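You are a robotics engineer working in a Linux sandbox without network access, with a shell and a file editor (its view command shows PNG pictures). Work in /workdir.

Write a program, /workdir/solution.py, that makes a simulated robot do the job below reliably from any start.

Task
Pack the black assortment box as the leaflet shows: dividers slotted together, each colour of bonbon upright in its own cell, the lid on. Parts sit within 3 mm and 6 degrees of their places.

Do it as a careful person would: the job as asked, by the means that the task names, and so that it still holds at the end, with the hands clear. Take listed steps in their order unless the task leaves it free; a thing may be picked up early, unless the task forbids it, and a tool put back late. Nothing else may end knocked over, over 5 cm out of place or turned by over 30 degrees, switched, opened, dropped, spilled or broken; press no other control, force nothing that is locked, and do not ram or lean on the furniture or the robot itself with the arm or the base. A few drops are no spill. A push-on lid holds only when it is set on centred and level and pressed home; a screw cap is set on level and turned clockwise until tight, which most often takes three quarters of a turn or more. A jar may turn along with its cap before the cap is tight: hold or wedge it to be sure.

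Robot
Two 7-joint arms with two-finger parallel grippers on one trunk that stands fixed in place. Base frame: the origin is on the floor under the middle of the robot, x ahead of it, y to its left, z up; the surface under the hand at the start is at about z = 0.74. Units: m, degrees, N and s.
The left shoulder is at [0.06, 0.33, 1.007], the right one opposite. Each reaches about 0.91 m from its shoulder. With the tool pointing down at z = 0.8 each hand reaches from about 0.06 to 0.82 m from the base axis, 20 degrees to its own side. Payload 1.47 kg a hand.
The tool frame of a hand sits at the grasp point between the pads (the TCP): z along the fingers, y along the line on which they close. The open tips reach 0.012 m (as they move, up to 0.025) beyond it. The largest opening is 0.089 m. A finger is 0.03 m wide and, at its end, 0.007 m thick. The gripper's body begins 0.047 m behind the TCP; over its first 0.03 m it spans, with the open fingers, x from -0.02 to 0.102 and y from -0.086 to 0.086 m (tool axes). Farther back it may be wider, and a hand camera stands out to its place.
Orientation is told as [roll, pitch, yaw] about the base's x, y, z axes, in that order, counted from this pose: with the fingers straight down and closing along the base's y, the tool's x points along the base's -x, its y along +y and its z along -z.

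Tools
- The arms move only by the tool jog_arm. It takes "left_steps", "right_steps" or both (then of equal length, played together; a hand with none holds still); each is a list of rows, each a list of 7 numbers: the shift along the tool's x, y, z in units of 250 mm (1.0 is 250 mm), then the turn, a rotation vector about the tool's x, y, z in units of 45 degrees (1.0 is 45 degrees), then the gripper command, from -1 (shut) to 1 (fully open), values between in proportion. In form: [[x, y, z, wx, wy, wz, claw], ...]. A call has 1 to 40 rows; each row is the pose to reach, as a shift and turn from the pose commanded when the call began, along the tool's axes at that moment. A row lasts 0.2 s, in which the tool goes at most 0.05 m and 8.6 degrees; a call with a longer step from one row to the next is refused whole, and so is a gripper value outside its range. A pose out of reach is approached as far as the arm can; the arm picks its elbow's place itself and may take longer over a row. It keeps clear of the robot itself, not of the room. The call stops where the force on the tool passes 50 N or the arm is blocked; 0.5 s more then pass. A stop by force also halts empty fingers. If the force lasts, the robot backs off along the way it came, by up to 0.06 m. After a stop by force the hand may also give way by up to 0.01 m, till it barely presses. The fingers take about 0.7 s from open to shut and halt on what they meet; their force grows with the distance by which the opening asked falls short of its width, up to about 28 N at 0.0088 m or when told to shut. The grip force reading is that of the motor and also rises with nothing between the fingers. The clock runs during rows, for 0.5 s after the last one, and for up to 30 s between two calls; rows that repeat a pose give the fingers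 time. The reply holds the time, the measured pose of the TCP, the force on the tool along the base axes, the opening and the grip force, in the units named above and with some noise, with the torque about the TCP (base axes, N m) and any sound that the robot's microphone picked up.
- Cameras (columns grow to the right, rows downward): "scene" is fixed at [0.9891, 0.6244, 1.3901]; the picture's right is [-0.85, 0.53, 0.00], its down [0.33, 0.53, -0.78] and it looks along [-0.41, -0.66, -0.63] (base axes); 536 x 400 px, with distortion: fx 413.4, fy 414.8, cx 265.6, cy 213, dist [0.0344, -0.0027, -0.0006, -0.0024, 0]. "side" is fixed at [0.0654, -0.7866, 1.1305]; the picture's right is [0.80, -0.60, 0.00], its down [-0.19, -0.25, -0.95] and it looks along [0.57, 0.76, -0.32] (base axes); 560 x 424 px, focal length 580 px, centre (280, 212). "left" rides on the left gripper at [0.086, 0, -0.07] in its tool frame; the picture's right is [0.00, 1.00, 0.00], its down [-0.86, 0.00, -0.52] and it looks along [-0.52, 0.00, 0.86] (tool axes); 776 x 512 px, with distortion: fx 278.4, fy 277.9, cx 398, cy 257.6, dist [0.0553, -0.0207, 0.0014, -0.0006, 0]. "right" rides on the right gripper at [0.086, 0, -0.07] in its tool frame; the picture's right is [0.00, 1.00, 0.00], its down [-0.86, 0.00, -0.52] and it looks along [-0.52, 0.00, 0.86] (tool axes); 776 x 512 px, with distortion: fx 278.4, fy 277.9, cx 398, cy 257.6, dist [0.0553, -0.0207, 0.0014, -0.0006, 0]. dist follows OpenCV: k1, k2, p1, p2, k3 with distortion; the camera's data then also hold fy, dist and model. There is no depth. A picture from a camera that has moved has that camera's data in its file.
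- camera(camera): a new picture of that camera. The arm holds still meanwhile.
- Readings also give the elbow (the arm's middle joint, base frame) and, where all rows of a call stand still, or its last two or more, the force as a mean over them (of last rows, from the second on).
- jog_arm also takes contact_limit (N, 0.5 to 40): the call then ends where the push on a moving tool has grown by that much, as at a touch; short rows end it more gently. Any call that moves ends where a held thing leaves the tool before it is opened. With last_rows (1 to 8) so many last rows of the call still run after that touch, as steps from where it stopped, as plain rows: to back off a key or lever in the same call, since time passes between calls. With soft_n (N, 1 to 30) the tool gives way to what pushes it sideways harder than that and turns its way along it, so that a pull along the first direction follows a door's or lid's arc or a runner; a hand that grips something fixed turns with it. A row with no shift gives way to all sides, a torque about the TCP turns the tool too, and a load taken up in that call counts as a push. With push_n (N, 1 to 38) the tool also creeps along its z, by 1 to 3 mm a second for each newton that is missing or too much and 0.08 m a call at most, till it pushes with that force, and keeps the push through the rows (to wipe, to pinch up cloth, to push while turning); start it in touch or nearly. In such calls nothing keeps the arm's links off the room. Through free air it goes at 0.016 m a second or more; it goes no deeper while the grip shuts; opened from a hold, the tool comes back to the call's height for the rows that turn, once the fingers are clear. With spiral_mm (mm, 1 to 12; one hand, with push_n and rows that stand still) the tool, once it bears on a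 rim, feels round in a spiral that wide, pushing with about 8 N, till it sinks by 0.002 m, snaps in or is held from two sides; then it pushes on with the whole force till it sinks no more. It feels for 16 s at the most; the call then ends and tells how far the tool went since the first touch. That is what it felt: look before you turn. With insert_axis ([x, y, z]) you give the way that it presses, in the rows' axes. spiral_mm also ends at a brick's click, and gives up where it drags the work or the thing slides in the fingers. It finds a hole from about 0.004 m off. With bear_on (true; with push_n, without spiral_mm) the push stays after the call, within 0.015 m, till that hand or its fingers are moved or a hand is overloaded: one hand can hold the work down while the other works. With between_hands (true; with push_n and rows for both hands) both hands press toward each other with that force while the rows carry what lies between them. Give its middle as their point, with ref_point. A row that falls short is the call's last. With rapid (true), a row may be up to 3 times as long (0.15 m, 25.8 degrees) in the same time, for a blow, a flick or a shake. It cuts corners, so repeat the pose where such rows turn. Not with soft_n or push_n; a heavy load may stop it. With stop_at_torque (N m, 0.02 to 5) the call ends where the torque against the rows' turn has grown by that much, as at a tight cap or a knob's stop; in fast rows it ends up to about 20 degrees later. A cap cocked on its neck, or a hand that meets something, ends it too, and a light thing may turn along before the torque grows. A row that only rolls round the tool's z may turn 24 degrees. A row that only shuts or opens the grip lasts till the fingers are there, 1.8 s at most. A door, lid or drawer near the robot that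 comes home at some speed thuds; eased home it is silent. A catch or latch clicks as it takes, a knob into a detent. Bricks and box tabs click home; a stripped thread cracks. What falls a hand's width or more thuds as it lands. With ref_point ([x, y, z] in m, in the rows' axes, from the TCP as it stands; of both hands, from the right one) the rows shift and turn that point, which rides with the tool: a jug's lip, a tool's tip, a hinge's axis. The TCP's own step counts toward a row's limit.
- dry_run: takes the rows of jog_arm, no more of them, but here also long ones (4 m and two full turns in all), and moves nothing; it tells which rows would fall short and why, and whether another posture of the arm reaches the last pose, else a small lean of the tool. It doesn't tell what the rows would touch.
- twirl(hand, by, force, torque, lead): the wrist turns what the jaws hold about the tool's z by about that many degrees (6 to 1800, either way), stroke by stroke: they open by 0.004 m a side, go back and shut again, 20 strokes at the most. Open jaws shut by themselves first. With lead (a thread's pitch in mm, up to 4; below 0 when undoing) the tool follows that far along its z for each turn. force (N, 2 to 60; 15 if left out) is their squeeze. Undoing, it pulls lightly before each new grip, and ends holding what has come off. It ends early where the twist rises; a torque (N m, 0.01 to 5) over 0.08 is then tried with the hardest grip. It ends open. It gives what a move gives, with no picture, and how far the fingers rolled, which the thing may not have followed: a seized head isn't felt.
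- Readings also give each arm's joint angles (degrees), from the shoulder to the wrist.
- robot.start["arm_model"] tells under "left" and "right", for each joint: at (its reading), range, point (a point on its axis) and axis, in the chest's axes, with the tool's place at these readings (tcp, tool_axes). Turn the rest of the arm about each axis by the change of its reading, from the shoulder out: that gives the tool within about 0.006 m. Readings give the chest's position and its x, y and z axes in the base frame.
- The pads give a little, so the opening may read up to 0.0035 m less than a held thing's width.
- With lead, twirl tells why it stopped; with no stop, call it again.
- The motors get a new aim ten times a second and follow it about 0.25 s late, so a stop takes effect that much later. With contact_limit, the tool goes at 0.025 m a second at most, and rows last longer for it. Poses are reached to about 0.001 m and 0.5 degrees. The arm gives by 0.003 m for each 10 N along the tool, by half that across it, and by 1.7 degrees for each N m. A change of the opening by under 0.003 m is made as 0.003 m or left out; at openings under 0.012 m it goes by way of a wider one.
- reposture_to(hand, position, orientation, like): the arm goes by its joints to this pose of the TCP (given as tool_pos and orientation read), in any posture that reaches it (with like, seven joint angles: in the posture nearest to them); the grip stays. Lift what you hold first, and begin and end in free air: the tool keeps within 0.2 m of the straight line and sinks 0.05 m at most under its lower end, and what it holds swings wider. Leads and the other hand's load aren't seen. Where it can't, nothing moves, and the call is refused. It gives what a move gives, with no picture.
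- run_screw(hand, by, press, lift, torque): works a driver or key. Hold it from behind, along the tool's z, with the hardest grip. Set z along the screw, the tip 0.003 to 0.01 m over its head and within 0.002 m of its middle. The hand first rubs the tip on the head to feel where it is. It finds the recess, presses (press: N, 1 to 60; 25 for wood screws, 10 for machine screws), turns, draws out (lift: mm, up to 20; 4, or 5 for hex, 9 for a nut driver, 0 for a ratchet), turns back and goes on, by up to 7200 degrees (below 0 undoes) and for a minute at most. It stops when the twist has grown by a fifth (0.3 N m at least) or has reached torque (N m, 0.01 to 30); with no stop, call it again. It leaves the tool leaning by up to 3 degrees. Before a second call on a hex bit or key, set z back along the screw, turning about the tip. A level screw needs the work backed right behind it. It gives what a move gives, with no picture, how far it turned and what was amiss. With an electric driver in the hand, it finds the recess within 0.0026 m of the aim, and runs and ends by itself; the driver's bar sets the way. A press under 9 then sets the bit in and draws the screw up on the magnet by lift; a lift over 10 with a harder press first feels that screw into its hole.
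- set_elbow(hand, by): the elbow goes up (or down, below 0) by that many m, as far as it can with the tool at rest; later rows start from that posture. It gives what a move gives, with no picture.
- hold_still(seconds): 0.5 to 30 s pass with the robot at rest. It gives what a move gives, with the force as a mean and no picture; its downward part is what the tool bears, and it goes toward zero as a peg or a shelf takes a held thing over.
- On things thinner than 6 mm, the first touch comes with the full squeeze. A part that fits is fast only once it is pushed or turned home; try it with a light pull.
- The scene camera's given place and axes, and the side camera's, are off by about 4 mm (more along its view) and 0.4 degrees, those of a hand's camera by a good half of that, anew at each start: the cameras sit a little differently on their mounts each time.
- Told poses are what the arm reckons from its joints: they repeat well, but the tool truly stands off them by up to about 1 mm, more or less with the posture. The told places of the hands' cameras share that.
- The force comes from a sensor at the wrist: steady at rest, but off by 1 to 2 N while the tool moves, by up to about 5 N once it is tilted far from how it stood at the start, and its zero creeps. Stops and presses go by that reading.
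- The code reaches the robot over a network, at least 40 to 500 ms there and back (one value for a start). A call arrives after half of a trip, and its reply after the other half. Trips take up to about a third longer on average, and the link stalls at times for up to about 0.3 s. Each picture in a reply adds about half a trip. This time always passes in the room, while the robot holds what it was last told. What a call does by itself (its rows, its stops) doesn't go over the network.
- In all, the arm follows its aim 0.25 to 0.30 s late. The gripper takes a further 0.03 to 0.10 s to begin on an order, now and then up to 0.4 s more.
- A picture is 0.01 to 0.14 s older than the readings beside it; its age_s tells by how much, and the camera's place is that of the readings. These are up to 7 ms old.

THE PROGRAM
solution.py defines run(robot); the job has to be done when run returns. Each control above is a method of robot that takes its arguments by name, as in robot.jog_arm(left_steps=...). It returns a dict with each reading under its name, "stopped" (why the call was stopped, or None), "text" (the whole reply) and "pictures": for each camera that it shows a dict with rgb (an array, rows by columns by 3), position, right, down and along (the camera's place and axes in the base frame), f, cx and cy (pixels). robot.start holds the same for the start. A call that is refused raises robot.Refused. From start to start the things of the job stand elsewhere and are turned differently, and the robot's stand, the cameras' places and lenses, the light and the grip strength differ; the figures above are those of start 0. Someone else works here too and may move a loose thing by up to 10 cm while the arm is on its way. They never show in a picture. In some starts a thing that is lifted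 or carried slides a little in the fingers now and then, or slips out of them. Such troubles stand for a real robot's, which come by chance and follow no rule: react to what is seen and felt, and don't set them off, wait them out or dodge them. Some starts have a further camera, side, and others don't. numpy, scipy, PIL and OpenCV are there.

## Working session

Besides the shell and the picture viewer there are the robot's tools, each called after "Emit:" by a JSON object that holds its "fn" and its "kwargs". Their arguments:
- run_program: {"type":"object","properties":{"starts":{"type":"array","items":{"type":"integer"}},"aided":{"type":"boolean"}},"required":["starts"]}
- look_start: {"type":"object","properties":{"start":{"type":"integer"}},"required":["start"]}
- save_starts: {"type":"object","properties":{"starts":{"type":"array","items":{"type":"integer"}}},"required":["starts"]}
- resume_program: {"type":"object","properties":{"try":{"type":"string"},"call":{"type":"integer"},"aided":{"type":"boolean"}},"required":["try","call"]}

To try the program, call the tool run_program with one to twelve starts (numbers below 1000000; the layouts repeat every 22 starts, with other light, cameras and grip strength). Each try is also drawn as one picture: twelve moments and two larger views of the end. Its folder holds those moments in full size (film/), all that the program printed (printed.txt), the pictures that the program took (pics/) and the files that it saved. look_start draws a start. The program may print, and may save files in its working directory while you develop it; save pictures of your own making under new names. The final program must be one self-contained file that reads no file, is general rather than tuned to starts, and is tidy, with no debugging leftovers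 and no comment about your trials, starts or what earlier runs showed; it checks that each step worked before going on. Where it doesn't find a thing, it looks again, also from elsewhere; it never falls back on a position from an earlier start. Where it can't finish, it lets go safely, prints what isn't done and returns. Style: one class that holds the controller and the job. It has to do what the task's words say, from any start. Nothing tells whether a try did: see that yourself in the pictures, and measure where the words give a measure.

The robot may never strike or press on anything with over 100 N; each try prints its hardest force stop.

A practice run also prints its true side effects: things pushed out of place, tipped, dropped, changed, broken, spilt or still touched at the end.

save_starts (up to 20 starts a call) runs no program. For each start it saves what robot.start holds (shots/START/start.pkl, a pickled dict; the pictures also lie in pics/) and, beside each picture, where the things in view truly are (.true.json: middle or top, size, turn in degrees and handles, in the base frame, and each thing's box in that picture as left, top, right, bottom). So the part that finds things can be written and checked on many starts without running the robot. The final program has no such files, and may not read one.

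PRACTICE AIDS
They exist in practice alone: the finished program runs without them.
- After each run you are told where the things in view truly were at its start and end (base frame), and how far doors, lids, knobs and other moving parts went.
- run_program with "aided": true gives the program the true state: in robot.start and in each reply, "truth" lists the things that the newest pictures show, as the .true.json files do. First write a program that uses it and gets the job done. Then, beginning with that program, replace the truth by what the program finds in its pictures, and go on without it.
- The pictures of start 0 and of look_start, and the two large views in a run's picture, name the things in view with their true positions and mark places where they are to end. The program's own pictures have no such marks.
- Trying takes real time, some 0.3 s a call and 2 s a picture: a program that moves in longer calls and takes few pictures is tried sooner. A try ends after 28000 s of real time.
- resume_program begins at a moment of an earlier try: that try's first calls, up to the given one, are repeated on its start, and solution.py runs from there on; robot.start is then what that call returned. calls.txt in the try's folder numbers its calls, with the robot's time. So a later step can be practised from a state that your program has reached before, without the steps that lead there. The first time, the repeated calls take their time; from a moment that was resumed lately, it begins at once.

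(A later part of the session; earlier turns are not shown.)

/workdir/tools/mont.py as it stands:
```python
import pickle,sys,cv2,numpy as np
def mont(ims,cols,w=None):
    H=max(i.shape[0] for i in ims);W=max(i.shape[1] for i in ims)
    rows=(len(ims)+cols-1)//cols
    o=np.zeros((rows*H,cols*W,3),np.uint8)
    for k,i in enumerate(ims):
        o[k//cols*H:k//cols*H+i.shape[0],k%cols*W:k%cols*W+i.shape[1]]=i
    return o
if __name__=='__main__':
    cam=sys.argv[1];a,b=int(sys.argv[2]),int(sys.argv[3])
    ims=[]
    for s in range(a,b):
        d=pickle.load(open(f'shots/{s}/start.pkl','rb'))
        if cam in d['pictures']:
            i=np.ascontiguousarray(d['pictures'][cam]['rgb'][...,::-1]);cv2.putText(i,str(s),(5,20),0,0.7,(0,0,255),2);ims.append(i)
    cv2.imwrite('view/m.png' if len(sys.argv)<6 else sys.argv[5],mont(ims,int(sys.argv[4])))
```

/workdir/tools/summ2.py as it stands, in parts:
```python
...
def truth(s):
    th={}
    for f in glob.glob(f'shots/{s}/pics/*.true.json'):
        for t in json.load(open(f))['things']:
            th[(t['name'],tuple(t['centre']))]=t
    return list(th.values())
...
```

```bash
cd /workdir && cat tools/eng.py tools/joint.py tools/fing.py tools/boxfit.py
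```

```text
from types import SimpleNamespace as Record
import cv2, numpy as np, pickle
from scipy.spatial.transform import Rotation
np.set_printoptions(precision=4, suppress=True, linewidth=200)
DOWN = np.diag([-1.0, 1.0, -1.0])
def frame(R=None, p=(0, 0, 0)):
    T = np.eye(4); T[:3, :3] = np.eye(3) if R is None else R; T[:3, 3] = p; return T
def nudge(x): return frame(Rotation.from_rotvec(x[3:6]).as_matrix(), x[:3])
def apply(T, P): return np.asarray(P) @ T[:3, :3].T + T[:3, 3]
inv=np.linalg.inv
def told_camera(pic):
    return frame(Rotation.from_matrix(np.array([pic['right'], pic['down'], pic['along']]).T).as_matrix(), pic['position'])
def tool_of(state,h):
    return frame(Rotation.from_euler('xyz', state[h+'_orientation'], degrees=True).as_matrix() @ DOWN, state[h+'_tool_pos'])
def project(pic, cam, P):
    q = (np.asarray(P) - cam[:3, 3]) @ cam[:3, :3]
    x, y = q[..., 0] / q[..., 2], q[..., 1] / q[..., 2]
    k1, k2, p1, p2, k3 = pic['dist']; r = x * x + y * y
    s = 1 + r * (k1 + r * (k2 + r * k3))
    return np.stack([pic['f'] * (x * s + 2 * p1 * x * y + p2 * (r + 2 * x * x)) + pic['cx'], pic['fy'] * (y * s + 2 * p2 * x * y + p1 * (r + 2 * y * y)) + pic['cy']], -1)
def rays(pic,cam,uv):
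    K=np.array([[pic['f'],0,pic['cx']],[0,pic['fy'],pic['cy']],[0,0,1]])
    n=cv2.undistortPointsIter(np.array(uv,float).reshape(-1,1,2),K,np.array(pic['dist']),None,None,(3,50,1e-9)).reshape(-1,2)
    return np.c_[n,np.ones(len(n))]@cam[:3,:3].T
def onplane(pic,cam,uv,val,ax=2):
    d=rays(pic,cam,uv); return cam[:3,3]+d*((val-cam[ax,3])/d[:,ax])[:,None]
def sample(img, uv):
    uv = uv.astype(np.float32)
    return cv2.remap(img, uv[..., 0], uv[..., 1], cv2.INTER_LINEAR, borderMode=cv2.BORDER_REPLICATE)
def line(a, b, out, w, n):
    a,b=np.array(a,float),np.array(b,float); t=(np.arange(n)+.5)/n
    P=a+t[:,None]*(b-a); T=(b-a)/np.linalg.norm(b-a)
    return np.stack([P,np.tile(T,(n,1)),np.tile(np.array(out,float),(n,1)),np.tile(np.array(w,float),(n,1))],1)
def outline(pic,cam,E):
    uv=project(pic,cam,E[:,0]); t=project(pic,cam,E[:,0]+1e-4*E[:,1])-uv; o=project(pic,cam,E[:,0]+1e-4*E[:,2])-uv
    n=np.c_[-t[:,1],t[:,0]]; n/=np.linalg.norm(n,axis=1)[:,None]; n*=np.sign((n*o).sum(1))[:,None]
    return uv,n
def search(img,uv,n,w,reach):
    s=np.arange(-reach-1.5,reach+1.51,0.5)
    prof=(sample(img,uv[:,None]+s[None,:,None]*n[:,None])*w[:,None]).sum(2)
    g=prof[:,4:]+prof[:,3:-1]-prof[:,1:-3]-prof[:,:-4]; s=s[2:-2]
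    k=g[:,1:-1].argmax(1)+1; i=np.arange(len(k)); a,b,c=g[i,k-1],g[i,k],g[i,k+1]
    ok=(b>=a)&(b>=c); d=s[k]+0.25*(a-c)/np.minimum(a-2*b+c,-1e-6)
    H,W=img.shape[:2]; ok&=(uv[:,0]>4)&(uv[:,1]>4)&(uv[:,0]<W-5)&(uv[:,1]<H-5)
    return np.where(ok,d,0),np.where(ok,b/2,0)
def gfit(model,x0,sig,reaches,thr=12):
    """model(x)-> list of (pic,cam,E)"""
    x=np.array(x0,float); x0=x.copy(); sig=np.array(sig,float)
    for reach in reaches:
        tg=[];ns=[];st=[]
        for pic,cam,E in model(x):
            if 'img' not in pic: pic['img']=cv2.GaussianBlur(pic['rgb'].astype(np.float32),(0,0),0.6)
            uv,n=outline(pic,cam,E); d,s=search(pic['img'],uv,n,E[:,3],reach); tg.append(uv+d[:,None]*n);ns.append(n);st.append(s)
        tg,ns,st=map(np.concatenate,(tg,ns,st))
        res=lambda x:((np.concatenate([project(p,c,E[:,0]) for p,c,E in model(x)])-tg)*ns).sum(1)
        r=res(x);J=np.stack([(res(x+np.eye(len(x))[i]*1e-6)-r)/1e-6 for i in range(len(x))],1); dx=np.zeros(len(x))
        for it in range(8):
            c=max(0.5,reach*0.6**it/1.5); rr=r+J@dx
            w=(st>thr)/(1+(rr/c)**2)**2/0.5**2
            A=J.T@(J*w[:,None])+np.diag(1/sig**2)
            dx=-np.linalg.solve(A,J.T@(w*r)+(x-x0)/sig**2)
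        x=x+dx
    rr=r+J@dx; ok=(st>thr)&(abs(rr)<1)
    return x,np.sqrt(np.diag(np.linalg.inv(A))),rr,ok
def draw(pic,cam,E,crop=None,sc=3,ok=None):
    im=cv2.resize(np.ascontiguousarray(pic['rgb'][...,::-1]),None,fx=sc,fy=sc,interpolation=cv2.INTER_CUBIC)
    for i,(u,v) in enumerate(project(pic,cam,E[:,0] if E.ndim==3 else E)):
        if abs(u)<3000 and abs(v)<3000: cv2.circle(im,(int(round((u+.5)*sc-.5)),int(round((v+.5)*sc-.5))),1,(0,255,0) if ok is None or ok[i] else (0,0,255),-1)
    return im if crop is None else im[crop[1]*sc:crop[3]*sc,crop[0]*sc:crop[2]*sc]
def load(f): return pickle.load(open(f,'rb'))
def tip(gap): return 0.0251-0.05+np.sqrt(0.05**2-(gap/2-0.0105)**2)
import sys,glob; sys.path.insert(0,'tools')
from eng import *
from boxfit import views,mount,NOM
from mont import mont
W=(.5,.4,.1)
def boxedges(T,eye,m):
    # m: flange b(bottom), flange b(top), outer a,b, inner a,b, rim h, floor h, outer h
    e=apply(inv(T),eye);E=[]
    for ax in (0,1):
        for s in (-1,1):
            o=np.zeros(3);o[ax]=s;t=np.zeros(3);t[1-ax]=1
            ang=lambda q:(q[0]-s*e[ax])/(e[2]-q[1])
            outer=[((.071,M0[0])[ax],0),((.071,M0[1])[ax],.006),(M0[2+ax],M0[8])]
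            k=max(range(3),key=lambda i:ang(outer[i])+(.0015/(e[2]) if i<2 and ax==0 else 0))
            q=[(m[0],0),(m[1],.006),(m[2+ax],m[8])][k]
            L=0.036 if (k<2) else (0.058,0.038)[1-ax]
            if k==2 or ax==1: E.append(line(o*q[0]-t*L+(0,0,q[1]),o*q[0]+t*L+(0,0,q[1]),o,W,24))
            inner=[(m[4+ax],m[6]),(m[4+ax],m[7])]
            q=inner[0 if s*e[ax]>M0[4+ax] else 1]
            for a,b in ([(-.034,-.009),(.009,.034)],[(-.054,-.030),(-.012,.012),(.030,.054)])[ax]:
                E.append(line(o*q[0]+t*a+(0,0,q[1]),o*q[0]+t*b+(0,0,q[1]),-o,W,10))
    E=np.concatenate(E);E[:,:3]=E[:,:3]@T[:3,:3].T;E[:,0]+=T[:3,3]
    return E
M0=np.array([.049,.049,.064,.043,.062,.041,.022,.0064,.0215])
def fingers(gap,m):
    z=tip(gap);g=gap/2;E=[]
    for s in(-1,1):
        E+=[line((m[0],s*(g+m[1]),z-.008),(m[0],s*(g+m[1]),z-.026),(0,-s,0),W,14),
            line((.008,s*(g+m[2]),z+m[3]),(-.008,s*(g+m[2]),z+m[3]),(0,-s,0),W,14),
            line((m[4],s*(g+m[5]),z-.006),(m[4],s*(g+m[5]),z-.015),(0,s,0),W,8),
            line((m[6],s*(g+m[7]),z-.019),(m[6],s*(g+m[7]),z-.031),(0,s,0),W,10),
            line((m[8],s*(g+.0028),z+m[9]),(m[8],s*(g+.0052),z+m[9]),(0,0,1),W,8)]
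    return np.concatenate(E)
F0=np.array([-.0135,0,0,0,.015,.0068,.009,.0105,.0142,-.001])
if __name__=='__main__':
    sets=[(r,h) for r in ('runs/008_start9','runs/008_start13') for h in ('right','left')]
    VB=[views(r,h) for r,h in sets];VG=[views(r,h,'gap') for r,h in sets]
    def T(x): return frame(Rotation.from_euler('z',-np.pi/2+x[3]).as_matrix(),np.array([.603,.01,.74])+x[:3])
    def model(x):
        o=[]
        for i in range(4):
            y=x[19+10*i:29+10*i];X=mount(y[:6])
            o+=[(p,t@X,boxedges(T(y[6:]),(t@NOM)[:3,3],M0+x[:9])) for p,t,g in VB[i]]
            o+=[(p,X,fingers(g,F0+x[9:19])) for p,t,g in VG[i]]
        return o
    x0=np.zeros(59)
    for i,(r,h) in enumerate(sets): x0[19+10*i:25+10*i]=np.load(f'{r}/X{h}.npy')
    sig=[.001]*9+[.003,.002,.001,.001,.002,.003,.005,.005,.0003,.003]+([.003]*3+[.005]*3+[.002,.002,.0003,.01])*4
    x,sd,rr,ok=gfit(model,x0,sig,[8,5,3,2,2])
    print((M0+x[:9])*1e3,'\n',(F0+x[9:19])*1e3,'\n',sd[9:19]*1e3,ok.mean(),rr[ok].std())
    np.save('tools/joint.npy',x)
    for i in range(4):
        y=x[19+10*i:29+10*i];print(sets[i],(y[:3]*1e3).round(2),np.degrees(y[3:6]).round(2),(y[6:9]*1e3).round(2),np.degrees(y[9]).round(2))
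        for use in ([0],[0,3]):
            z,sd,r2,o2=gfit(lambda z:[(VG[i][j][0],mount(z),fingers(VG[i][j][2],F0+x[9:19])) for j in use],np.zeros(6),[.003]*3+[.004]*3,[14,8,4,2,2])
            print('    fingers only',use,(z[:3]*1e3).round(2),np.degrees(z[3:6]).round(2),o2.mean().round(2),r2[o2].std().round(2))
        print('    box per view',' '.join(str((gfit(lambda z:[(p,t@mount(y[:6]),boxedges(T(z),(t@NOM)[:3,3],M0+x[:9]))],y[6:],[.003]*3+[.02],[4,2,2])[0][:3]*1e3).round(1)) for p,t,g in VB[i]))
    ms=model(x);off=np.cumsum([0]+[len(m[2]) for m in ms])
    cv2.imwrite('view/a.png',mont([draw(*ms[i],(200,270,400,420),3,ok[off[i]:off[i+1]]) for i in (9,10,12,23,24,26)],3))
import sys; sys.path.insert(0,'tools')
from eng import *
W=(.5,.4,.1)
def fingers(gap,m):
    # m: far x, outer thickness, near x, tip-edge z offset, bottom offset, near x of tip edge
    z=tip(gap);g=gap/2;E=[]
    for s in(-1,1):
        E+=[line((-m[0],s*g,z-.008),(-m[0],s*g,z-.030),(0,-s,0),W,14),
            line((.008,s*g,z+m[4]),(-.008,s*g,z+m[4]),(0,-s,0),W,14),
            line((.015,s*(g+m[1]),z-.006),(.015,s*(g+m[1]),z-.015),(0,s,0),W,8),
            line((.015,s*(g+m[2]),z-.021),(.015,s*(g+m[2]),z-.034),(0,s,0),W,10),
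            line((m[5],s*(g+.0022),z+m[3]),(m[5],s*(g+.0048),z+m[3]),(0,0,1),W,6)]
    return np.concatenate(E)
M0=[.015,.006,.0095,-.0012,0,.0138]
NOM=frame(np.array([[0,1,0],[-.8559,0,-.5172],[-.5172,0,.8559]]).T,(.086,0,-.07))
if __name__=='__main__':
    ims=[]
    for s in range(16):
      d=load(f'shots/{s}/start.pkl')
      for h in('left','right'):
        p=d['pictures'][h]
        x,sd,rr,ok=gfit(lambda x:[(p,nudge(np.r_[x[:3],0,0,0])@NOM@nudge(np.r_[0,0,0,x[3:]]),fingers(.0887,M0))],np.zeros(6),[.003]*3+[.005]*3,[14,8,4,2,2])
        print(s,h,x[:3]*1e3,np.degrees(x[3:]),ok.mean().round(2),rr[ok].std().round(2))
        if s<2: ims.append(draw(p,nudge(np.r_[x[:3],0,0,0])@NOM@nudge(np.r_[0,0,0,x[3:]]),fingers(.0887,M0),(200,290,310,420),4,ok))
    print(sd)
    cv2.imwrite('view/a.png',np.hstack(ims))
import sys,glob; sys.path.insert(0,'tools')
from eng import *
from fing import NOM
from mont import mont
W=(.5,.4,.1)
def boxedges(T,eye,m):
    # m: flange a,b, flange h, outer a,b, inner a,b, rim h, floor h
    e=apply(inv(T),eye);E=[];kind=[]
    for ax in (0,1):
        for s in (-1,1):
            o=np.zeros(3);o[ax]=s;t=np.zeros(3);t[1-ax]=1
            ang=lambda q:(q[0]-s*e[ax])/(e[2]-q[1])
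            outer=[(m[ax],0,m[1-ax]),(m[ax],m[2],m[1-ax]),(m[3+ax],m[7],m[4-ax])]
            inner=[(m[5+ax],m[7],m[6-ax]),(m[5+ax],m[8],m[6-ax])]
            k=max(range(3),key=lambda i:ang(outer[i]));q=outer[k]
            L=0.036 if (k==0 and ax==1) else (0.058,0.038)[1-ax]
            E.append(line(o*q[0]-t*L+(0,0,q[1]),o*q[0]+t*L+(0,0,q[1]),o,W,24));kind+=[k]*24
            k=min(range(2),key=lambda i:ang(inner[i]));q=inner[k];L=(0.052,0.032)[1-ax]
            E.append(line(o*q[0]-t*L+(0,0,q[1]),o*q[0]+t*L+(0,0,q[1]),-o,W,24));kind+=[3+k]*24
    E=np.concatenate(E);E[:,:3]=E[:,:3]@T[:3,:3].T;E[:,0]+=T[:3,3]
    return E,np.array(kind)
def mount(x): return nudge(np.r_[x[:3],0,0,0])@NOM@nudge(np.r_[0,0,0,x[3:]])
M0=np.array([.07,.049,.006,.0655,.0445,.063,.042,.022,.006])
def views(run,h,tag='box'):
    D=[load(f) for f in sorted(glob.glob(f'{run}/*_{tag}{h}.pkl'))]
    Xs=[inv(tool_of(d['state'],h))@told_camera(d['pic']) for d in D]
    X=frame(Rotation.from_matrix([x[:3,:3] for x in Xs]).mean().as_matrix(),np.mean([x[:3,3] for x in Xs],0))
    return [(d['pic'],told_camera(d['pic'])@inv(X),d['state'][h+'_finger_gap']) for d in D]
if __name__=='__main__':
  for run in ('runs/008_start9','runs/008_start13'):
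    for h in ('right','left'):
        V=views(run,h)
        def T(x): return frame(Rotation.from_euler('z',-np.pi/2+x[9]).as_matrix(),np.array([.603,.01,.74])+x[6:9])
        def model(x): return [(p,t@mount(x[:6]),boxedges(T(x),(t@NOM)[:3,3],M0+x[10:])[0]) for p,t,g in V]
        x,sd,rr,ok=gfit(model,np.zeros(19),[.003]*3+[.005]*3+[.002,.002,.0005,.01]+[.0001,.0001,.001,.002,.002,.002,.002,.0001,.0002],[12,8,4,3,2])
        print(run,h,x[:3]*1e3,np.degrees(x[3:6]).round(2),'box',x[6:9]*1e3,np.degrees(x[9]).round(2),'\n   ',((M0+x[10:])*1e3).round(2),ok.mean().round(2),rr[ok].std().round(2))
        np.save(f'{run}/X{h}.npy',x[:6])
        # per-view box pose with that calibration
        for p,t,g in V:
            y,sd,rr2,ok2=gfit(lambda y:[(p,t@mount(x[:6]),boxedges(T(np.r_[x[:6],y]),(t@NOM)[:3,3],M0+x[10:])[0])],x[6:10],[.003]*3+[.02],[4,2,2])
            print('      ',(y[:3]*1e3).round(1),np.degrees(y[3]).round(2),rr2[ok2].std().round(2),end=';')
        print()
  ms=model(x);cv2.imwrite('view/a.png',mont([draw(*ms[i],(180,20,620,330),2,ok[i*192:i*192+192]) for i in (0,2,3,6)],2))
```

```bash
cd /workdir && cat tools/dims.py tools/col.py tools/summ2.py tools/show.py; cat solution.py | tail -60
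```

```text
import sys,glob; sys.path.insert(0,'tools')
from eng import *
from boxfit import mount,NOM
from joint import fingers,F0
from mont import mont
F=F0+np.load('tools/joint.npy')[9:19]
def calib(start,h):
    d=load(f'shots/{start}/start.pkl');p=d['pictures'][h]
    z=gfit(lambda z:[(p,mount(z),fingers(.0887,F))],np.zeros(6),[.003]*3+[.004]*3,[14,8,4,2,2])[0]
    return inv(inv(tool_of(d,h))@told_camera(p))@mount(z)
C={h:calib(0,h) for h in('left','right')}
def get(f,h):
    d=load(f);return d['pic'],told_camera(d['pic'])@C[h]
def ring(c,r,z,n=60):
    a=np.arange(n)*2*np.pi/n;return np.c_[c[0]+r*np.cos(a),c[1]+r*np.sin(a),np.full(n,c[2]+z)]
def sphere(c,R,eye,n=60):
    v=c-eye;D=np.linalg.norm(v);v/=D;u=np.cross(v,[0,1,0]);u/=np.linalg.norm(u);w=np.cross(v,u);a=np.arange(n)*2*np.pi/n
    return c-v*R*R/D+R*np.sqrt(1-(R/D)**2)*(np.cos(a)[:,None]*u+np.sin(a)[:,None]*w)
if __name__=='__main__':
    ims=[]
    for f,h,c in [('runs/007_start0/05_pre.pkl','right',(.523,-.296,.748)),('runs/007_start0/09_pre.pkl','right',(.546,-.053,.74)),('runs/006_start0/04_sideview.pkl','right',(.546,-.053,.74)),('runs/004_start0/08_bonbon.pkl','right',(.546,-.053,.74)),('runs/004_start0/02_leaflet2.pkl','right',(.786,-.134,.74))]:
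        p,cam=get(f,h);c=np.array(c)
        P=np.concatenate([ring(c,.0143,.0105,40),ring(c,.012,0,40),sphere(c+[0,0,.0123],.0132,cam[:3,3],40)])
        u,v=project(p,cam,c+[0,0,.012]).astype(int);r=50 if len(ims)!=2 and len(ims)!=4 else 25
        ims.append(draw(p,cam,P,(u-r,v-r,u+r,v+r),150//r))
    top=mont(ims,5);ims=[]
    Tl=frame(Rotation.from_euler('z',-100,degrees=True).as_matrix(),(.745,.262,.74))
    def rect(a,b,z,n=12): return np.concatenate([line((-a,s*b,z),(a,s*b,z),(0,0,0),(0,0,0),2*n)[:,0] for s in(-1,1)]+[line((s*a,-b,z),(s*a,b,z),(0,0,0),(0,0,0),max(4,int(n*b/a*2)))[:,0] for s in(-1,1)])
    P=apply(Tl,np.concatenate([rect(.069,.048,0),rect(.068,.004,.038),rect(.025,.009,.052,6)]))
    for f,cr in [('runs/007_start0/21_lid.pkl',(275,70,525,370)),('runs/004_start0/12_lid2.pkl',(240,130,560,390))]:
        p,cam=get(f,'left');ims.append(draw(p,cam,P,cr,3))
    b=np.zeros((900,1710,3),np.uint8);b[:900,:750]=ims[0];b[:780,750:]=ims[1]
    t=np.zeros((300,1710,3),np.uint8);t[:top.shape[0],:top.shape[1]]=top
    cv2.imwrite('view/a.png',np.vstack([t,b]))
import sys,glob,json; sys.path.insert(0,'tools')
from eng import *
from summ2 import truth
def wood(rgb):
    px=rgb[4:290:4,::4].reshape(-1,3).astype(np.float32)+1
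    ch=np.log(px[:,:2]/px[:,1:]); keep=(px[:,1]>50)
    c=np.array([.19,.30])
    for r in (.22,.12,.07,.05):
        m=keep&(np.linalg.norm(ch-c,axis=1)<r); c=np.median(ch[m],0)
    return np.median(px[m],0),m.mean()
if __name__=='__main__':
    for f in sorted(glob.glob('runs/007_start0/*.pkl'))[4:20:2]: w,m=wood(load(f)['pic']['rgb']);print(w,np.log(w[:2]/w[1:]).round(2),round(m,2),end=' | ')
    print();C={};Wd=[]
    for s in range(40):
        d=load(f'shots/{s}/start.pkl')
        for h in('left','right'):
            p=d['pictures'][h];cam=told_camera(p);w,m=wood(p['rgb']);Wd.append(np.r_[w,np.log(w[:2]/w[1:]),m])
            for t in json.load(open(f'shots/{s}/pics/000_{h}.true.json'))['things']:
                c=np.array(t['centre'])
                if 'bonbon' in t['name']: c=c+[0,0,.004];n=t['name'].split()[0]
                elif 'lid' in t['name']: c=c+[0,0,.022];n='bow'
                elif 'slab' in t['name'] or 'holder' in t['name'] or 'box' in t['name']: c=c+[.02,0,0];n=t['name'].split()[1]
                else: continue
                u,v=project(p,cam,c).round().astype(int)
                if 60<u<716 and 10<v<290:
                    q=np.median(p['rgb'][v-3:v+4,u-3:u+4].reshape(-1,3),0)+4;q=np.log(q/(w+4));C.setdefault(n,[]).append([q[0]-q[1],q[1]-q[2],q.max()])
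    Wd=np.array(Wd);print('wood',Wd.min(0),Wd.max(0))
    for n,v in C.items(): v=np.array(v);print('%-10s'%n,len(v),np.median(v,0).round(2),np.percentile(v,2,0).round(2),np.percentile(v,98,0).round(2))
import pickle,json,glob,sys,os
import numpy as np
def truth(s):
    th={}
    for f in glob.glob(f'shots/{s}/pics/*.true.json'):
        for t in json.load(open(f))['things']:
            th[(t['name'],tuple(t['centre']))]=t
    return list(th.values())
if __name__=='__main__':
  for s in range(40):
    d=pickle.load(open(f'shots/{s}/start.pkl','rb'))
    T=truth(s)
    g=lambda n:[t for t in T if n in t['name']]
    o=f'{s:2d} {"S" if "side" in d["pictures"] else "-"} f{d["pictures"]["left"]["f"]:.0f} {d["pictures"]["left"]["rgb"].shape[:2]} '
    for n in ['box','holder','lid','slab','leaflet','bowl']:
        for t in g(n): o+=f'{n[:4]} {t["centre"][0]:.3f},{t["centre"][1]:.3f},{t["yaw"]:.0f} '
    b=np.array([t['centre'] for t in g('bonbon')])
    o+=f'n{len(b)} x{b[:,0].min():.2f}-{b[:,0].max():.2f} y{b[:,1].min():.2f}..{b[:,1].max():.2f}'
    D=np.linalg.norm(b[:,None,:2]-b[None,:,:2],axis=2)+np.eye(len(b))
    o+=f' dmin{D.min():.3f}'
    o+=' '+' '.join(f'{t["name"]}:{t["tilt"]}' for t in T if t['tilt'])
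    print(o)
  print({t['name'] for s in range(40) for t in truth(s)})
import sys,cv2,numpy as np
sys.path.insert(0,'tools')
from mont import mont
# usage: show.py out cols scale [crop x0,y0,x1,y1 | -] [rot180 0/1] files...
out,cols,sc,crop,rot=sys.argv[1],int(sys.argv[2]),float(sys.argv[3]),sys.argv[4],int(sys.argv[5])
ims=[]
for f in sys.argv[6:]:
    i=cv2.imread(f)
    if crop!='-':
        x0,y0,x1,y1=map(int,crop.split(','));i=i[y0:y1,x0:x1]
    if rot:i=i[::-1,::-1]
    i=cv2.resize(np.ascontiguousarray(i),None,fx=sc,fy=sc,interpolation=cv2.INTER_CUBIC if sc>1 else cv2.INTER_AREA)
    cv2.putText(i,f.split('/')[-1][:-4],(3,12),0,0.45,(0,0,255),1)
    ims.append(i)
cv2.imwrite(out,mont(ims,cols))
        d = Rc.T @ (np.array(p) - p0); w = Rot.from_matrix(Rc.T @ R).as_rotvec(degrees=True)
        n = int(max(1, np.ceil(np.linalg.norm(d) / step), np.ceil(np.linalg.norm(w) / astep)))
        return [list(np.r_[d * k / n / .25, w * k / n / 45, g]) for k in range(1, n + 1)]
    def rep(s,h,o,tag):
        p,R=s.pose(h);pc,Rc=s.cmd[h]
        print(h[0], tag, o[h + '_tool_pos'], o[h + '_orientation'],'err',np.round((p-pc)*1e3,1),np.round(Rot.from_matrix(R@Rc.T).as_rotvec(degrees=True),1), 'F', o[h + '_wrist_force'], 'T', o[h+'_ft_torque'], 'gap', o[h + '_finger_gap'], o[h + '_grasp_force'], 'q7',o[h+'_joint angles'][6], 't', o['t'], [l[:110] for l in o['text'].split('\n') if not l.startswith(('left','right','t:','chest'))] or '')
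    def move(s, h, p=None, R=None, g=None, step=0.04, hold=0, **kw):
        p0, Rc = s.cmd[h]
        p = p0 if p is None else np.array(p,float); R = Rc if R is None else R
        if g is not None: s.g[h] = g
        rows = s.rows(h, p, R, s.g[h], step)
        rows += [rows[-1]] * hold
        o = s.r.jog_arm(**{h + '_steps': [[float(v) for v in r] for r in rows]}, **kw)
        s.s.update(o); s.cmd[h]=(p,R)
        s.rep(h,o,'move')
        if o['stopped']: s.cmd[h]=s.pose(h)
        return o
    def rel(s,h,d,**kw): return s.move(h,s.cmd[h][0]+d,**kw)
    def fine(s,h,p,R,n=2):
        for _ in range(n):
            s.cmd[h]=s.pose(h); s.move(h,p,R,hold=2)
    def grip(s, h, g):
        s.g[h] = g
        o = s.r.jog_arm(**{h + '_steps': [[0,0,0,0,0,0,float(g)]]}); s.s.update(o); s.rep(h,o,'grip %.4f'%((g+1)/2*.0887))
        return o
    def still(s,h,t=0.5):
        o=s.r.hold_still(seconds=t); s.s.update(o); s.rep(h,o,'still'); return o
    def pic(s, c, name=None):
        o = s.r.camera(camera=c); p = o['pictures'][c]
        s.s.update({k:v for k,v in o.items() if k!='pictures'})
        s.n += 1
        pickle.dump({'pic': p, 'state': {k: v for k, v in s.s.items() if k not in ('pictures',)}, 'truth': o.get('truth')}, open(f'{s.n:02d}_{name or c}.pkl', 'wb'))
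        cv2.imwrite(f'{s.n:02d}_{name or c}.png',p['rgb'][...,::-1])
        return o
    def tr(s,o,name):
        for t in o['truth']['things'] if isinstance(o['truth'],dict) else o['truth']:
            if name in t['name']: print('   TRUE',t['name'],t['centre'],t['yaw'],t['tilt'],t['foot_top_z'])
def tip(gap): return 0.0251-0.05+np.sqrt(0.05**2-(gap/2-0.0105)**2)
def servo(d,h,p,R,tol=0.0004,n=4):
    p=np.array(p,float)
    d.move(h,p,R,hold=1)
    for _ in range(n):
        pm,Rm=d.pose(h); e=p-pm; w=Rot.from_matrix(R@Rm.T).as_rotvec()
        if np.abs(e[:2]).max()<tol and np.abs(w).max()<0.004: break
        d.move(h,d.cmd[h][0]+0.7*e,Rot.from_rotvec(0.7*w).as_matrix()@d.cmd[h][1],hold=1)
def run(robot):
    d = Dev(robot)
    d.move('left',[0.35,0.42,0.97],rpy(0,0,30))
    for h,s in (('right',-1),('left',1)):
        c=np.array([0.603,0.01,0])
        for yaw,back,z,tilt in ((0,0.04,0.81,0),(0,0.02,0.86,0),(45,0.04,0.81,0),(90,0.04,0.81,0),(90,0.0,0.87,0),(135,0.04,0.82,0),(180,0.04,0.81,0),(180,0.03,0.86,0),(270,0.04,0.81,0)):
            R=rpy(0,0,s*yaw)
            d.move(h,c-back*R[:,0]+[0,0,z],R,hold=2); d.pic(h,'box'+h)
        d.move(h,c+[0,0,0.85],rpy(0,0,s*150))
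        d.move(h,[0.42,s*0.42,0.80],rpy(0,0,s*90))
        for gap in (0.0887,0.06,0.045,0.03,0.016):
            d.grip(h,G(gap)); d.pic(h,'gap'+h)
        d.move(h,[0.35,s*0.42,0.97],rpy(0,0,s*60),g=1)
    print(robot.dry_run(left_steps=[[0,0,0,0,0,0,1],[0,-3,0,0,0,0,1],[0,0,0,0,0,3,1]]))
    print(robot.dry_run(left_steps=[[0,0.1,0,0,0,0,1]]))
```

View /workdir/start0/pics/000_scene.png

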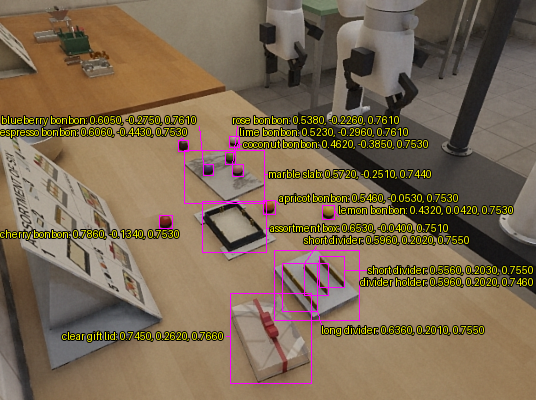

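```bash
cd /workdir && ls runs/004_start0 runs/005_start0 runs/006_start0 runs/007_start0 | grep -v png | tr '\n' ' '; python tools/summ2.py | head -22; python tools/dims.py; python -c "
import sys; sys.path.insert(0,'tools')
from summ2 import truth
for t in truth(0): print({k:v for k,v in t.items() if k!='box'})
"
```

```text
runs/004_start0: 01_leaflet.pkl 02_leaflet2.pkl 03_leaflet3.pkl 04_box.pkl 05_box2.pkl 06_box3.pkl 07_box4.pkl 08_bonbon.pkl 09_holder.pkl 10_holder2.pkl 11_lid.pkl 12_lid2.pkl 13_side.pkl calls.txt film pics printed.txt solution.py  runs/005_start0: 01_left.pkl 02_gap.pkl 03_gap.pkl 04_gap.pkl 05_gap.pkl 06_gap.pkl 07_gap.pkl 08_above.pkl 09_side.pkl 10_scene.pkl calls.txt film pics printed.txt solution.py  runs/006_start0: 01_pre.pkl 02_gripped.pkl 03_lifted.pkl 04_sideview.pkl 05_over.pkl 06_in.pkl 07_sideview.pkl 08_rel.pkl 09_up.pkl calls.txt film pics printed.txt solution.py  runs/007_start0: 01_over.pkl 02_up.pkl 03_over.pkl 04_up.pkl 05_pre.pkl 06_held.pkl 07_low.pkl 08_placed.pkl 09_pre.pkl 10_held.pkl 11_low.pkl 12_placed.pkl 13_pre.pkl 14_held.pkl 15_low.pkl 16_placed.pkl 17_pre.pkl 18_held.pkl 19_low.pkl 20_placed.pkl 21_lid.pkl 22_lidpre.pkl 23_lidheld.pkl 24_lidover.pkl 25_lidon.pkl 26_lidon.pkl 27_lidon.pkl calls.txt film pics printed.txt solution.py  0 S f278 (512, 776) box 0.653,-0.040,-90 hold 0.596,0.202,-92 lid 0.745,0.262,-100 slab 0.572,-0.251,-85 n8 x0.43-0.79 y-0.44..0.04 dmin0.072 
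 1 S f278 (512, 776) box 0.653,0.060,-90 hold 0.648,0.267,-103 lid 0.835,0.293,-64 slab 0.629,-0.214,-86 n8 x0.45-0.76 y-0.29..0.05 dmin0.049 
 2 S f278 (512, 776) box 0.653,0.060,-90 hold 0.598,0.258,-75 lid 0.822,0.342,-113 slab 0.638,-0.203,-89 n8 x0.41-0.77 y-0.39..0.08 dmin0.082 
 3 S f278 (512, 776) box 0.653,0.060,-90 hold 0.549,0.285,-103 lid 0.804,0.277,-112 slab 0.633,-0.185,-90 n8 x0.43-0.78 y-0.32..0.00 dmin0.070 coconut bonbon:27
 4 S f278 (512, 776) box 0.603,-0.040,-90 hold 0.586,0.178,-103 lid 0.775,0.239,-160 slab 0.583,-0.285,-90 n8 x0.42-0.72 y-0.48..0.00 dmin0.077 
 5 S f278 (512, 776) box 0.653,0.060,-90 hold 0.552,0.290,-107 lid 0.737,0.366,-68 slab 0.633,-0.185,-90 n8 x0.40-0.80 y-0.35..0.15 dmin0.078 
 6 S f278 (512, 776) box 0.603,0.110,-90 hold 0.594,0.297,-64 lid 0.843,0.292,168 slab 0.583,-0.135,-90 n8 x0.45-0.72 y-0.27..0.07 dmin0.056 
 7 S f278 (512, 776) box 0.653,0.060,-90 hold 0.588,0.270,-67 lid 0.826,0.349,27 slab 0.633,-0.185,-90 n8 x0.42-0.76 y-0.32..0.08 dmin0.067 
 8 S f278 (512, 776) box 0.603,0.110,-90 hold 0.594,0.358,-98 lid 0.791,0.323,-162 slab 0.543,-0.125,-101 n8 x0.49-0.71 y-0.29..0.24 dmin0.070 
 9 S f278 (512, 776) box 0.603,0.010,-90 hold 0.525,0.231,-85 lid 0.732,0.296,-116 slab 0.605,-0.197,-86 n8 x0.47-0.73 y-0.39..-0.08 dmin0.076 
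10 S f278 (512, 776) box 0.603,-0.090,-90 hold 0.538,0.119,-77 lid 0.704,0.206,-112 slab 0.583,-0.335,-90 leaf 0.858,-0.219,-89 n8 x0.46-0.71 y-0.56..-0.12 dmin0.069 
11 S f278 (512, 776) box 0.603,0.110,-90 hold 0.605,0.314,-75 lid 0.871,0.303,-83 slab 0.583,-0.135,-90 n8 x0.37-0.69 y-0.25..0.12 dmin0.048 
12 S f278 (512, 776) box 0.653,-0.040,-90 hold 0.540,0.137,-79 lid 0.793,0.192,-12 slab 0.633,-0.285,-90 leaf 0.947,-0.197,-101 n8 x0.45-0.76 y-0.47..-0.05 dmin0.082 
13 S f278 (512, 776) box 0.603,0.010,-90 hold 0.613,0.255,-71 lid 0.819,0.223,89 slab 0.610,-0.249,-97 n8 x0.38-0.72 y-0.33..0.12 dmin0.069 
14 S f278 (512, 776) box 0.603,-0.040,-90 hold 0.554,0.198,-84 lid 0.786,0.178,4 slab 0.583,-0.285,-90 n8 x0.45-0.72 y-0.37..0.08 dmin0.056 
15 S f278 (512, 776) box 0.653,-0.040,-90 hold 0.645,0.201,-97 lid 0.863,0.163,-101 slab 0.633,-0.285,-90 n8 x0.53-0.74 y-0.33..0.09 dmin0.082 
16 S f278 (512, 776) box 0.653,0.010,-90 hold 0.532,0.137,-92 lid 0.742,0.198,-99 slab 0.514,-0.247,-115 n8 x0.50-0.79 y-0.28..0.12 dmin0.062 
17 S f278 (512, 776) box 0.653,0.060,-90 hold 0.641,0.245,-111 lid 0.878,0.231,90 slab 0.633,-0.202,-91 n8 x0.44-0.74 y-0.35..0.01 dmin0.082 
18 S f278 (512, 776) box 0.653,-0.040,-90 hold 0.609,0.213,-113 lid 0.828,0.205,-29 slab 0.633,-0.285,-90 n8 x0.39-0.66 y-0.33..0.07 dmin0.079 
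19 S f278 (512, 776) box 0.603,0.010,-90 hold 0.665,0.263,-98 lid 0.853,0.257,-103 slab 0.583,-0.235,-90 n8 x0.41-0.71 y-0.26..0.17 dmin0.082 
20 S f278 (512, 776) box 0.603,0.010,-90 hold 0.572,0.238,-75 lid 0.757,0.143,-100 slab 0.583,-0.235,-90 leaf 0.830,-0.191,-94 n8 x0.39-0.68 y-0.39..0.07 dmin0.082 
21 S f278 (512, 776) box 0.653,-0.040,-90 hold 0.549,0.145,-64 lid 0.823,0.305,128 slab 0.633,-0.285,-90 n8 x0.44-0.80 y-0.38..-0.09 dmin0.063 espresso bonbon:23
{'name': 'long divider', 'centre': [0.636, 0.201, 0.755], 'size': [0.123, 0.002, 0.022], 'yaw': -92.0, 'tilt': 0, 'foot_top_z': [0.744, 0.766]}
{'name': 'short divider', 'centre': [0.556, 0.203, 0.755], 'size': [0.081, 0.002, 0.022], 'yaw': -92.0, 'tilt': 0, 'foot_top_z': [0.744, 0.766]}
{'name': 'short divider', 'centre': [0.596, 0.202, 0.755], 'size': [0.081, 0.002, 0.022], 'yaw': -92.0, 'tilt': 0, 'foot_top_z': [0.744, 0.766]}
{'name': 'lemon bonbon', 'centre': [0.432, 0.042, 0.753], 'size': [0.029, 0.028, 0.026], 'yaw': 23.0, 'tilt': 0, 'foot_top_z': [0.74, 0.765]}
{'name': 'espresso bonbon', 'centre': [0.606, -0.443, 0.753], 'size': [0.029, 0.028, 0.026], 'yaw': -84.0, 'tilt': 0, 'foot_top_z': [0.74, 0.765]}
{'name': 'cherry bonbon', 'centre': [0.786, -0.134, 0.753], 'size': [0.029, 0.028, 0.026], 'yaw': -52.0, 'tilt': 0, 'foot_top_z': [0.74, 0.765]}
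{'name': 'apricot bonbon', 'centre': [0.546, -0.053, 0.753], 'size': [0.029, 0.028, 0.026], 'yaw': -141.0, 'tilt': 0, 'foot_top_z': [0.74, 0.765]}
{'name': 'coconut bonbon', 'centre': [0.462, -0.385, 0.753], 'size': [0.029, 0.028, 0.026], 'yaw': -57.0, 'tilt': 0, 'foot_top_z': [0.74, 0.765]}
{'name': 'lime bonbon', 'centre': [0.523, -0.296, 0.761], 'size': [0.029, 0.028, 0.026], 'yaw': -30.0, 'tilt': 0, 'foot_top_z': [0.748, 0.773]}
{'name': 'clear gift lid', 'centre': [0.745, 0.262, 0.766], 'size': [0.138, 0.096, 0.052], 'yaw': -100.0, 'tilt': 0, 'foot_top_z': [0.74, 0.792]}
{'name': 'rose bonbon', 'centre': [0.538, -0.226, 0.761], 'size': [0.029, 0.028, 0.026], 'yaw': -85.0, 'tilt': 0, 'foot_top_z': [0.748, 0.773]}
{'name': 'marble slab', 'centre': [0.572, -0.251, 0.744], 'size': [0.22, 0.124, 0.008], 'yaw': -85.0, 'tilt': 0, 'foot_top_z': [0.74, 0.748]}
{'name': 'blueberry bonbon', 'centre': [0.605, -0.275, 0.761], 'size': [0.029, 0.028, 0.026], 'yaw': -85.0, 'tilt': 0, 'foot_top_z': [0.748, 0.773]}
{'name': 'divider holder', 'centre': [0.596, 0.202, 0.746], 'size': [0.144, 0.11, 0.012], 'yaw': -92.0, 'tilt': 0, 'foot_top_z': [0.74, 0.752]}
{'name': 'assortment box', 'centre': [0.653, -0.04, 0.751], 'size': [0.14, 0.098, 0.022], 'yaw': -90.0, 'tilt': 0, 'foot_top_z': [0.74, 0.762]}
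```

View /workdir/view/a.png

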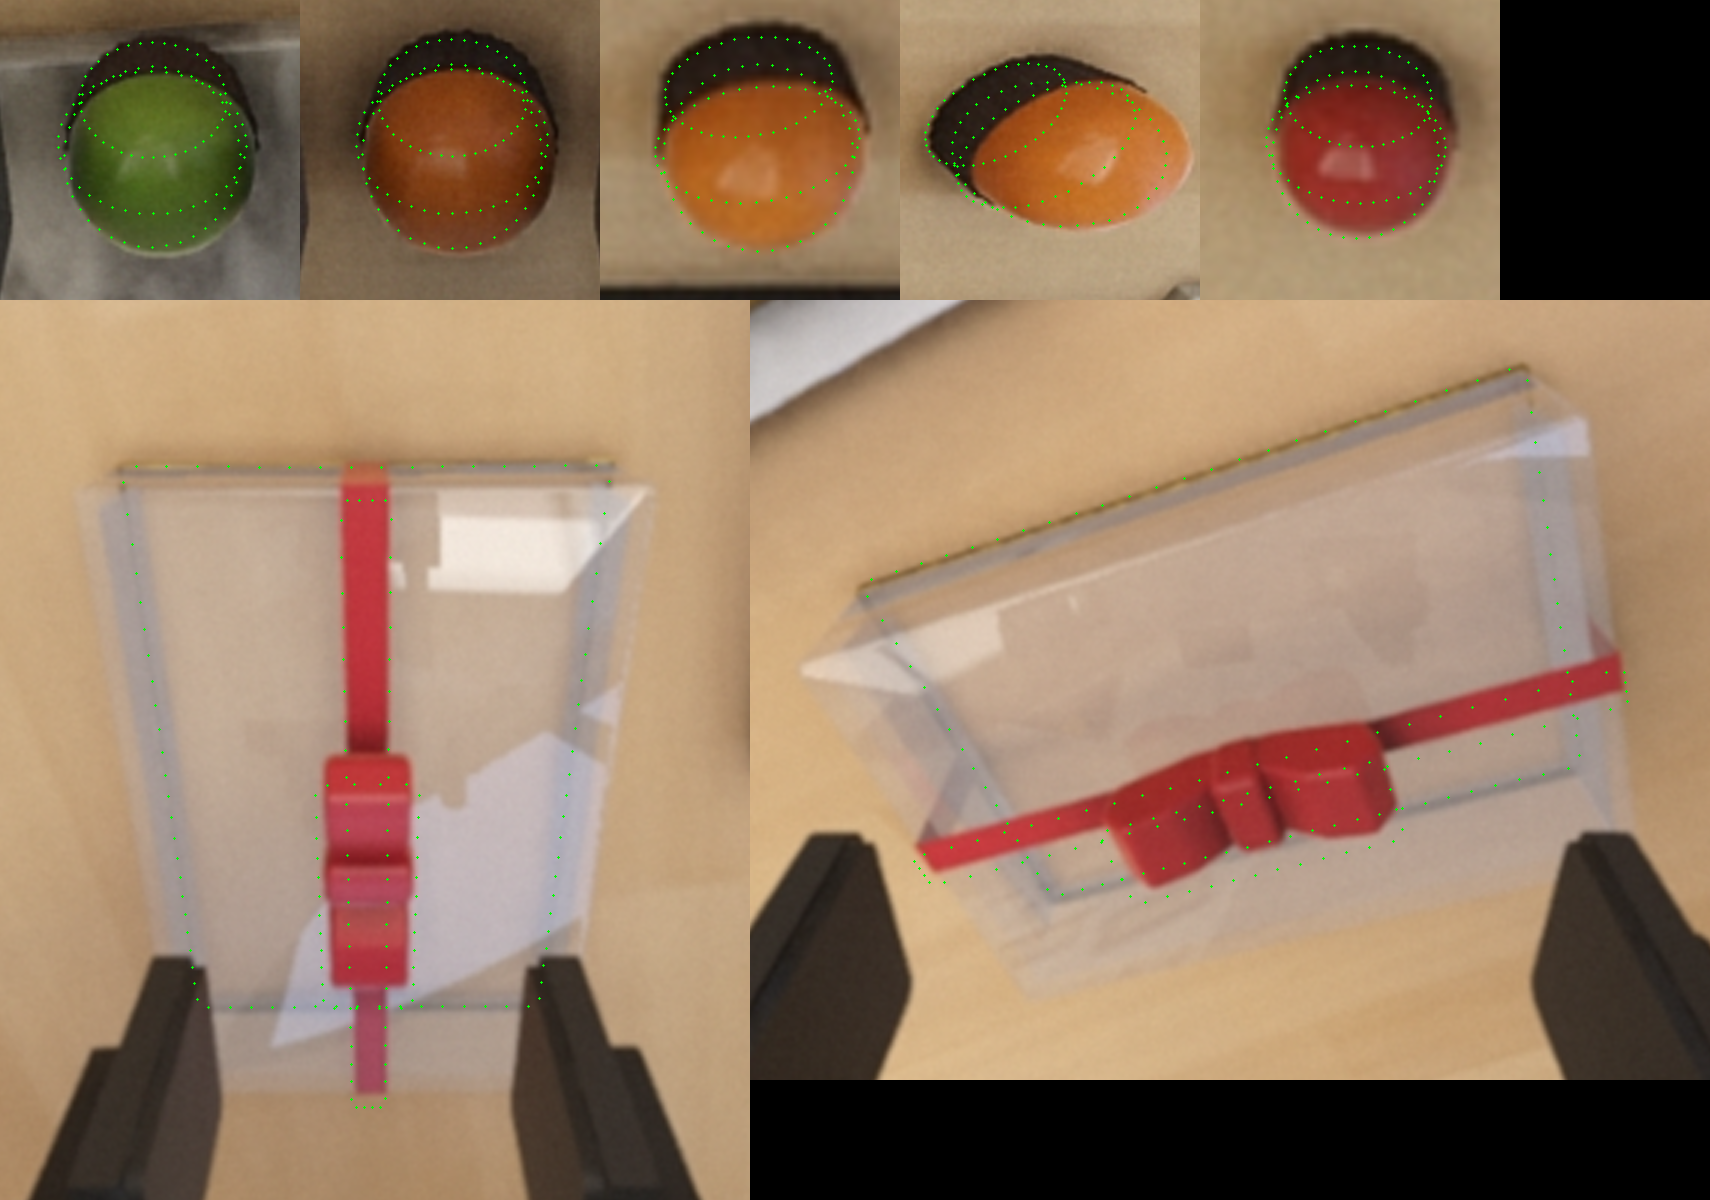

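```bash
cd /workdir && python tools/show.py view/b.png 4 1 200,60,600,420 0 runs/006_start0/0[1235689]*.png runs/007_start0/0[12]*.png runs/007_start0/0[678]*.png
```

```text
(no output)
```

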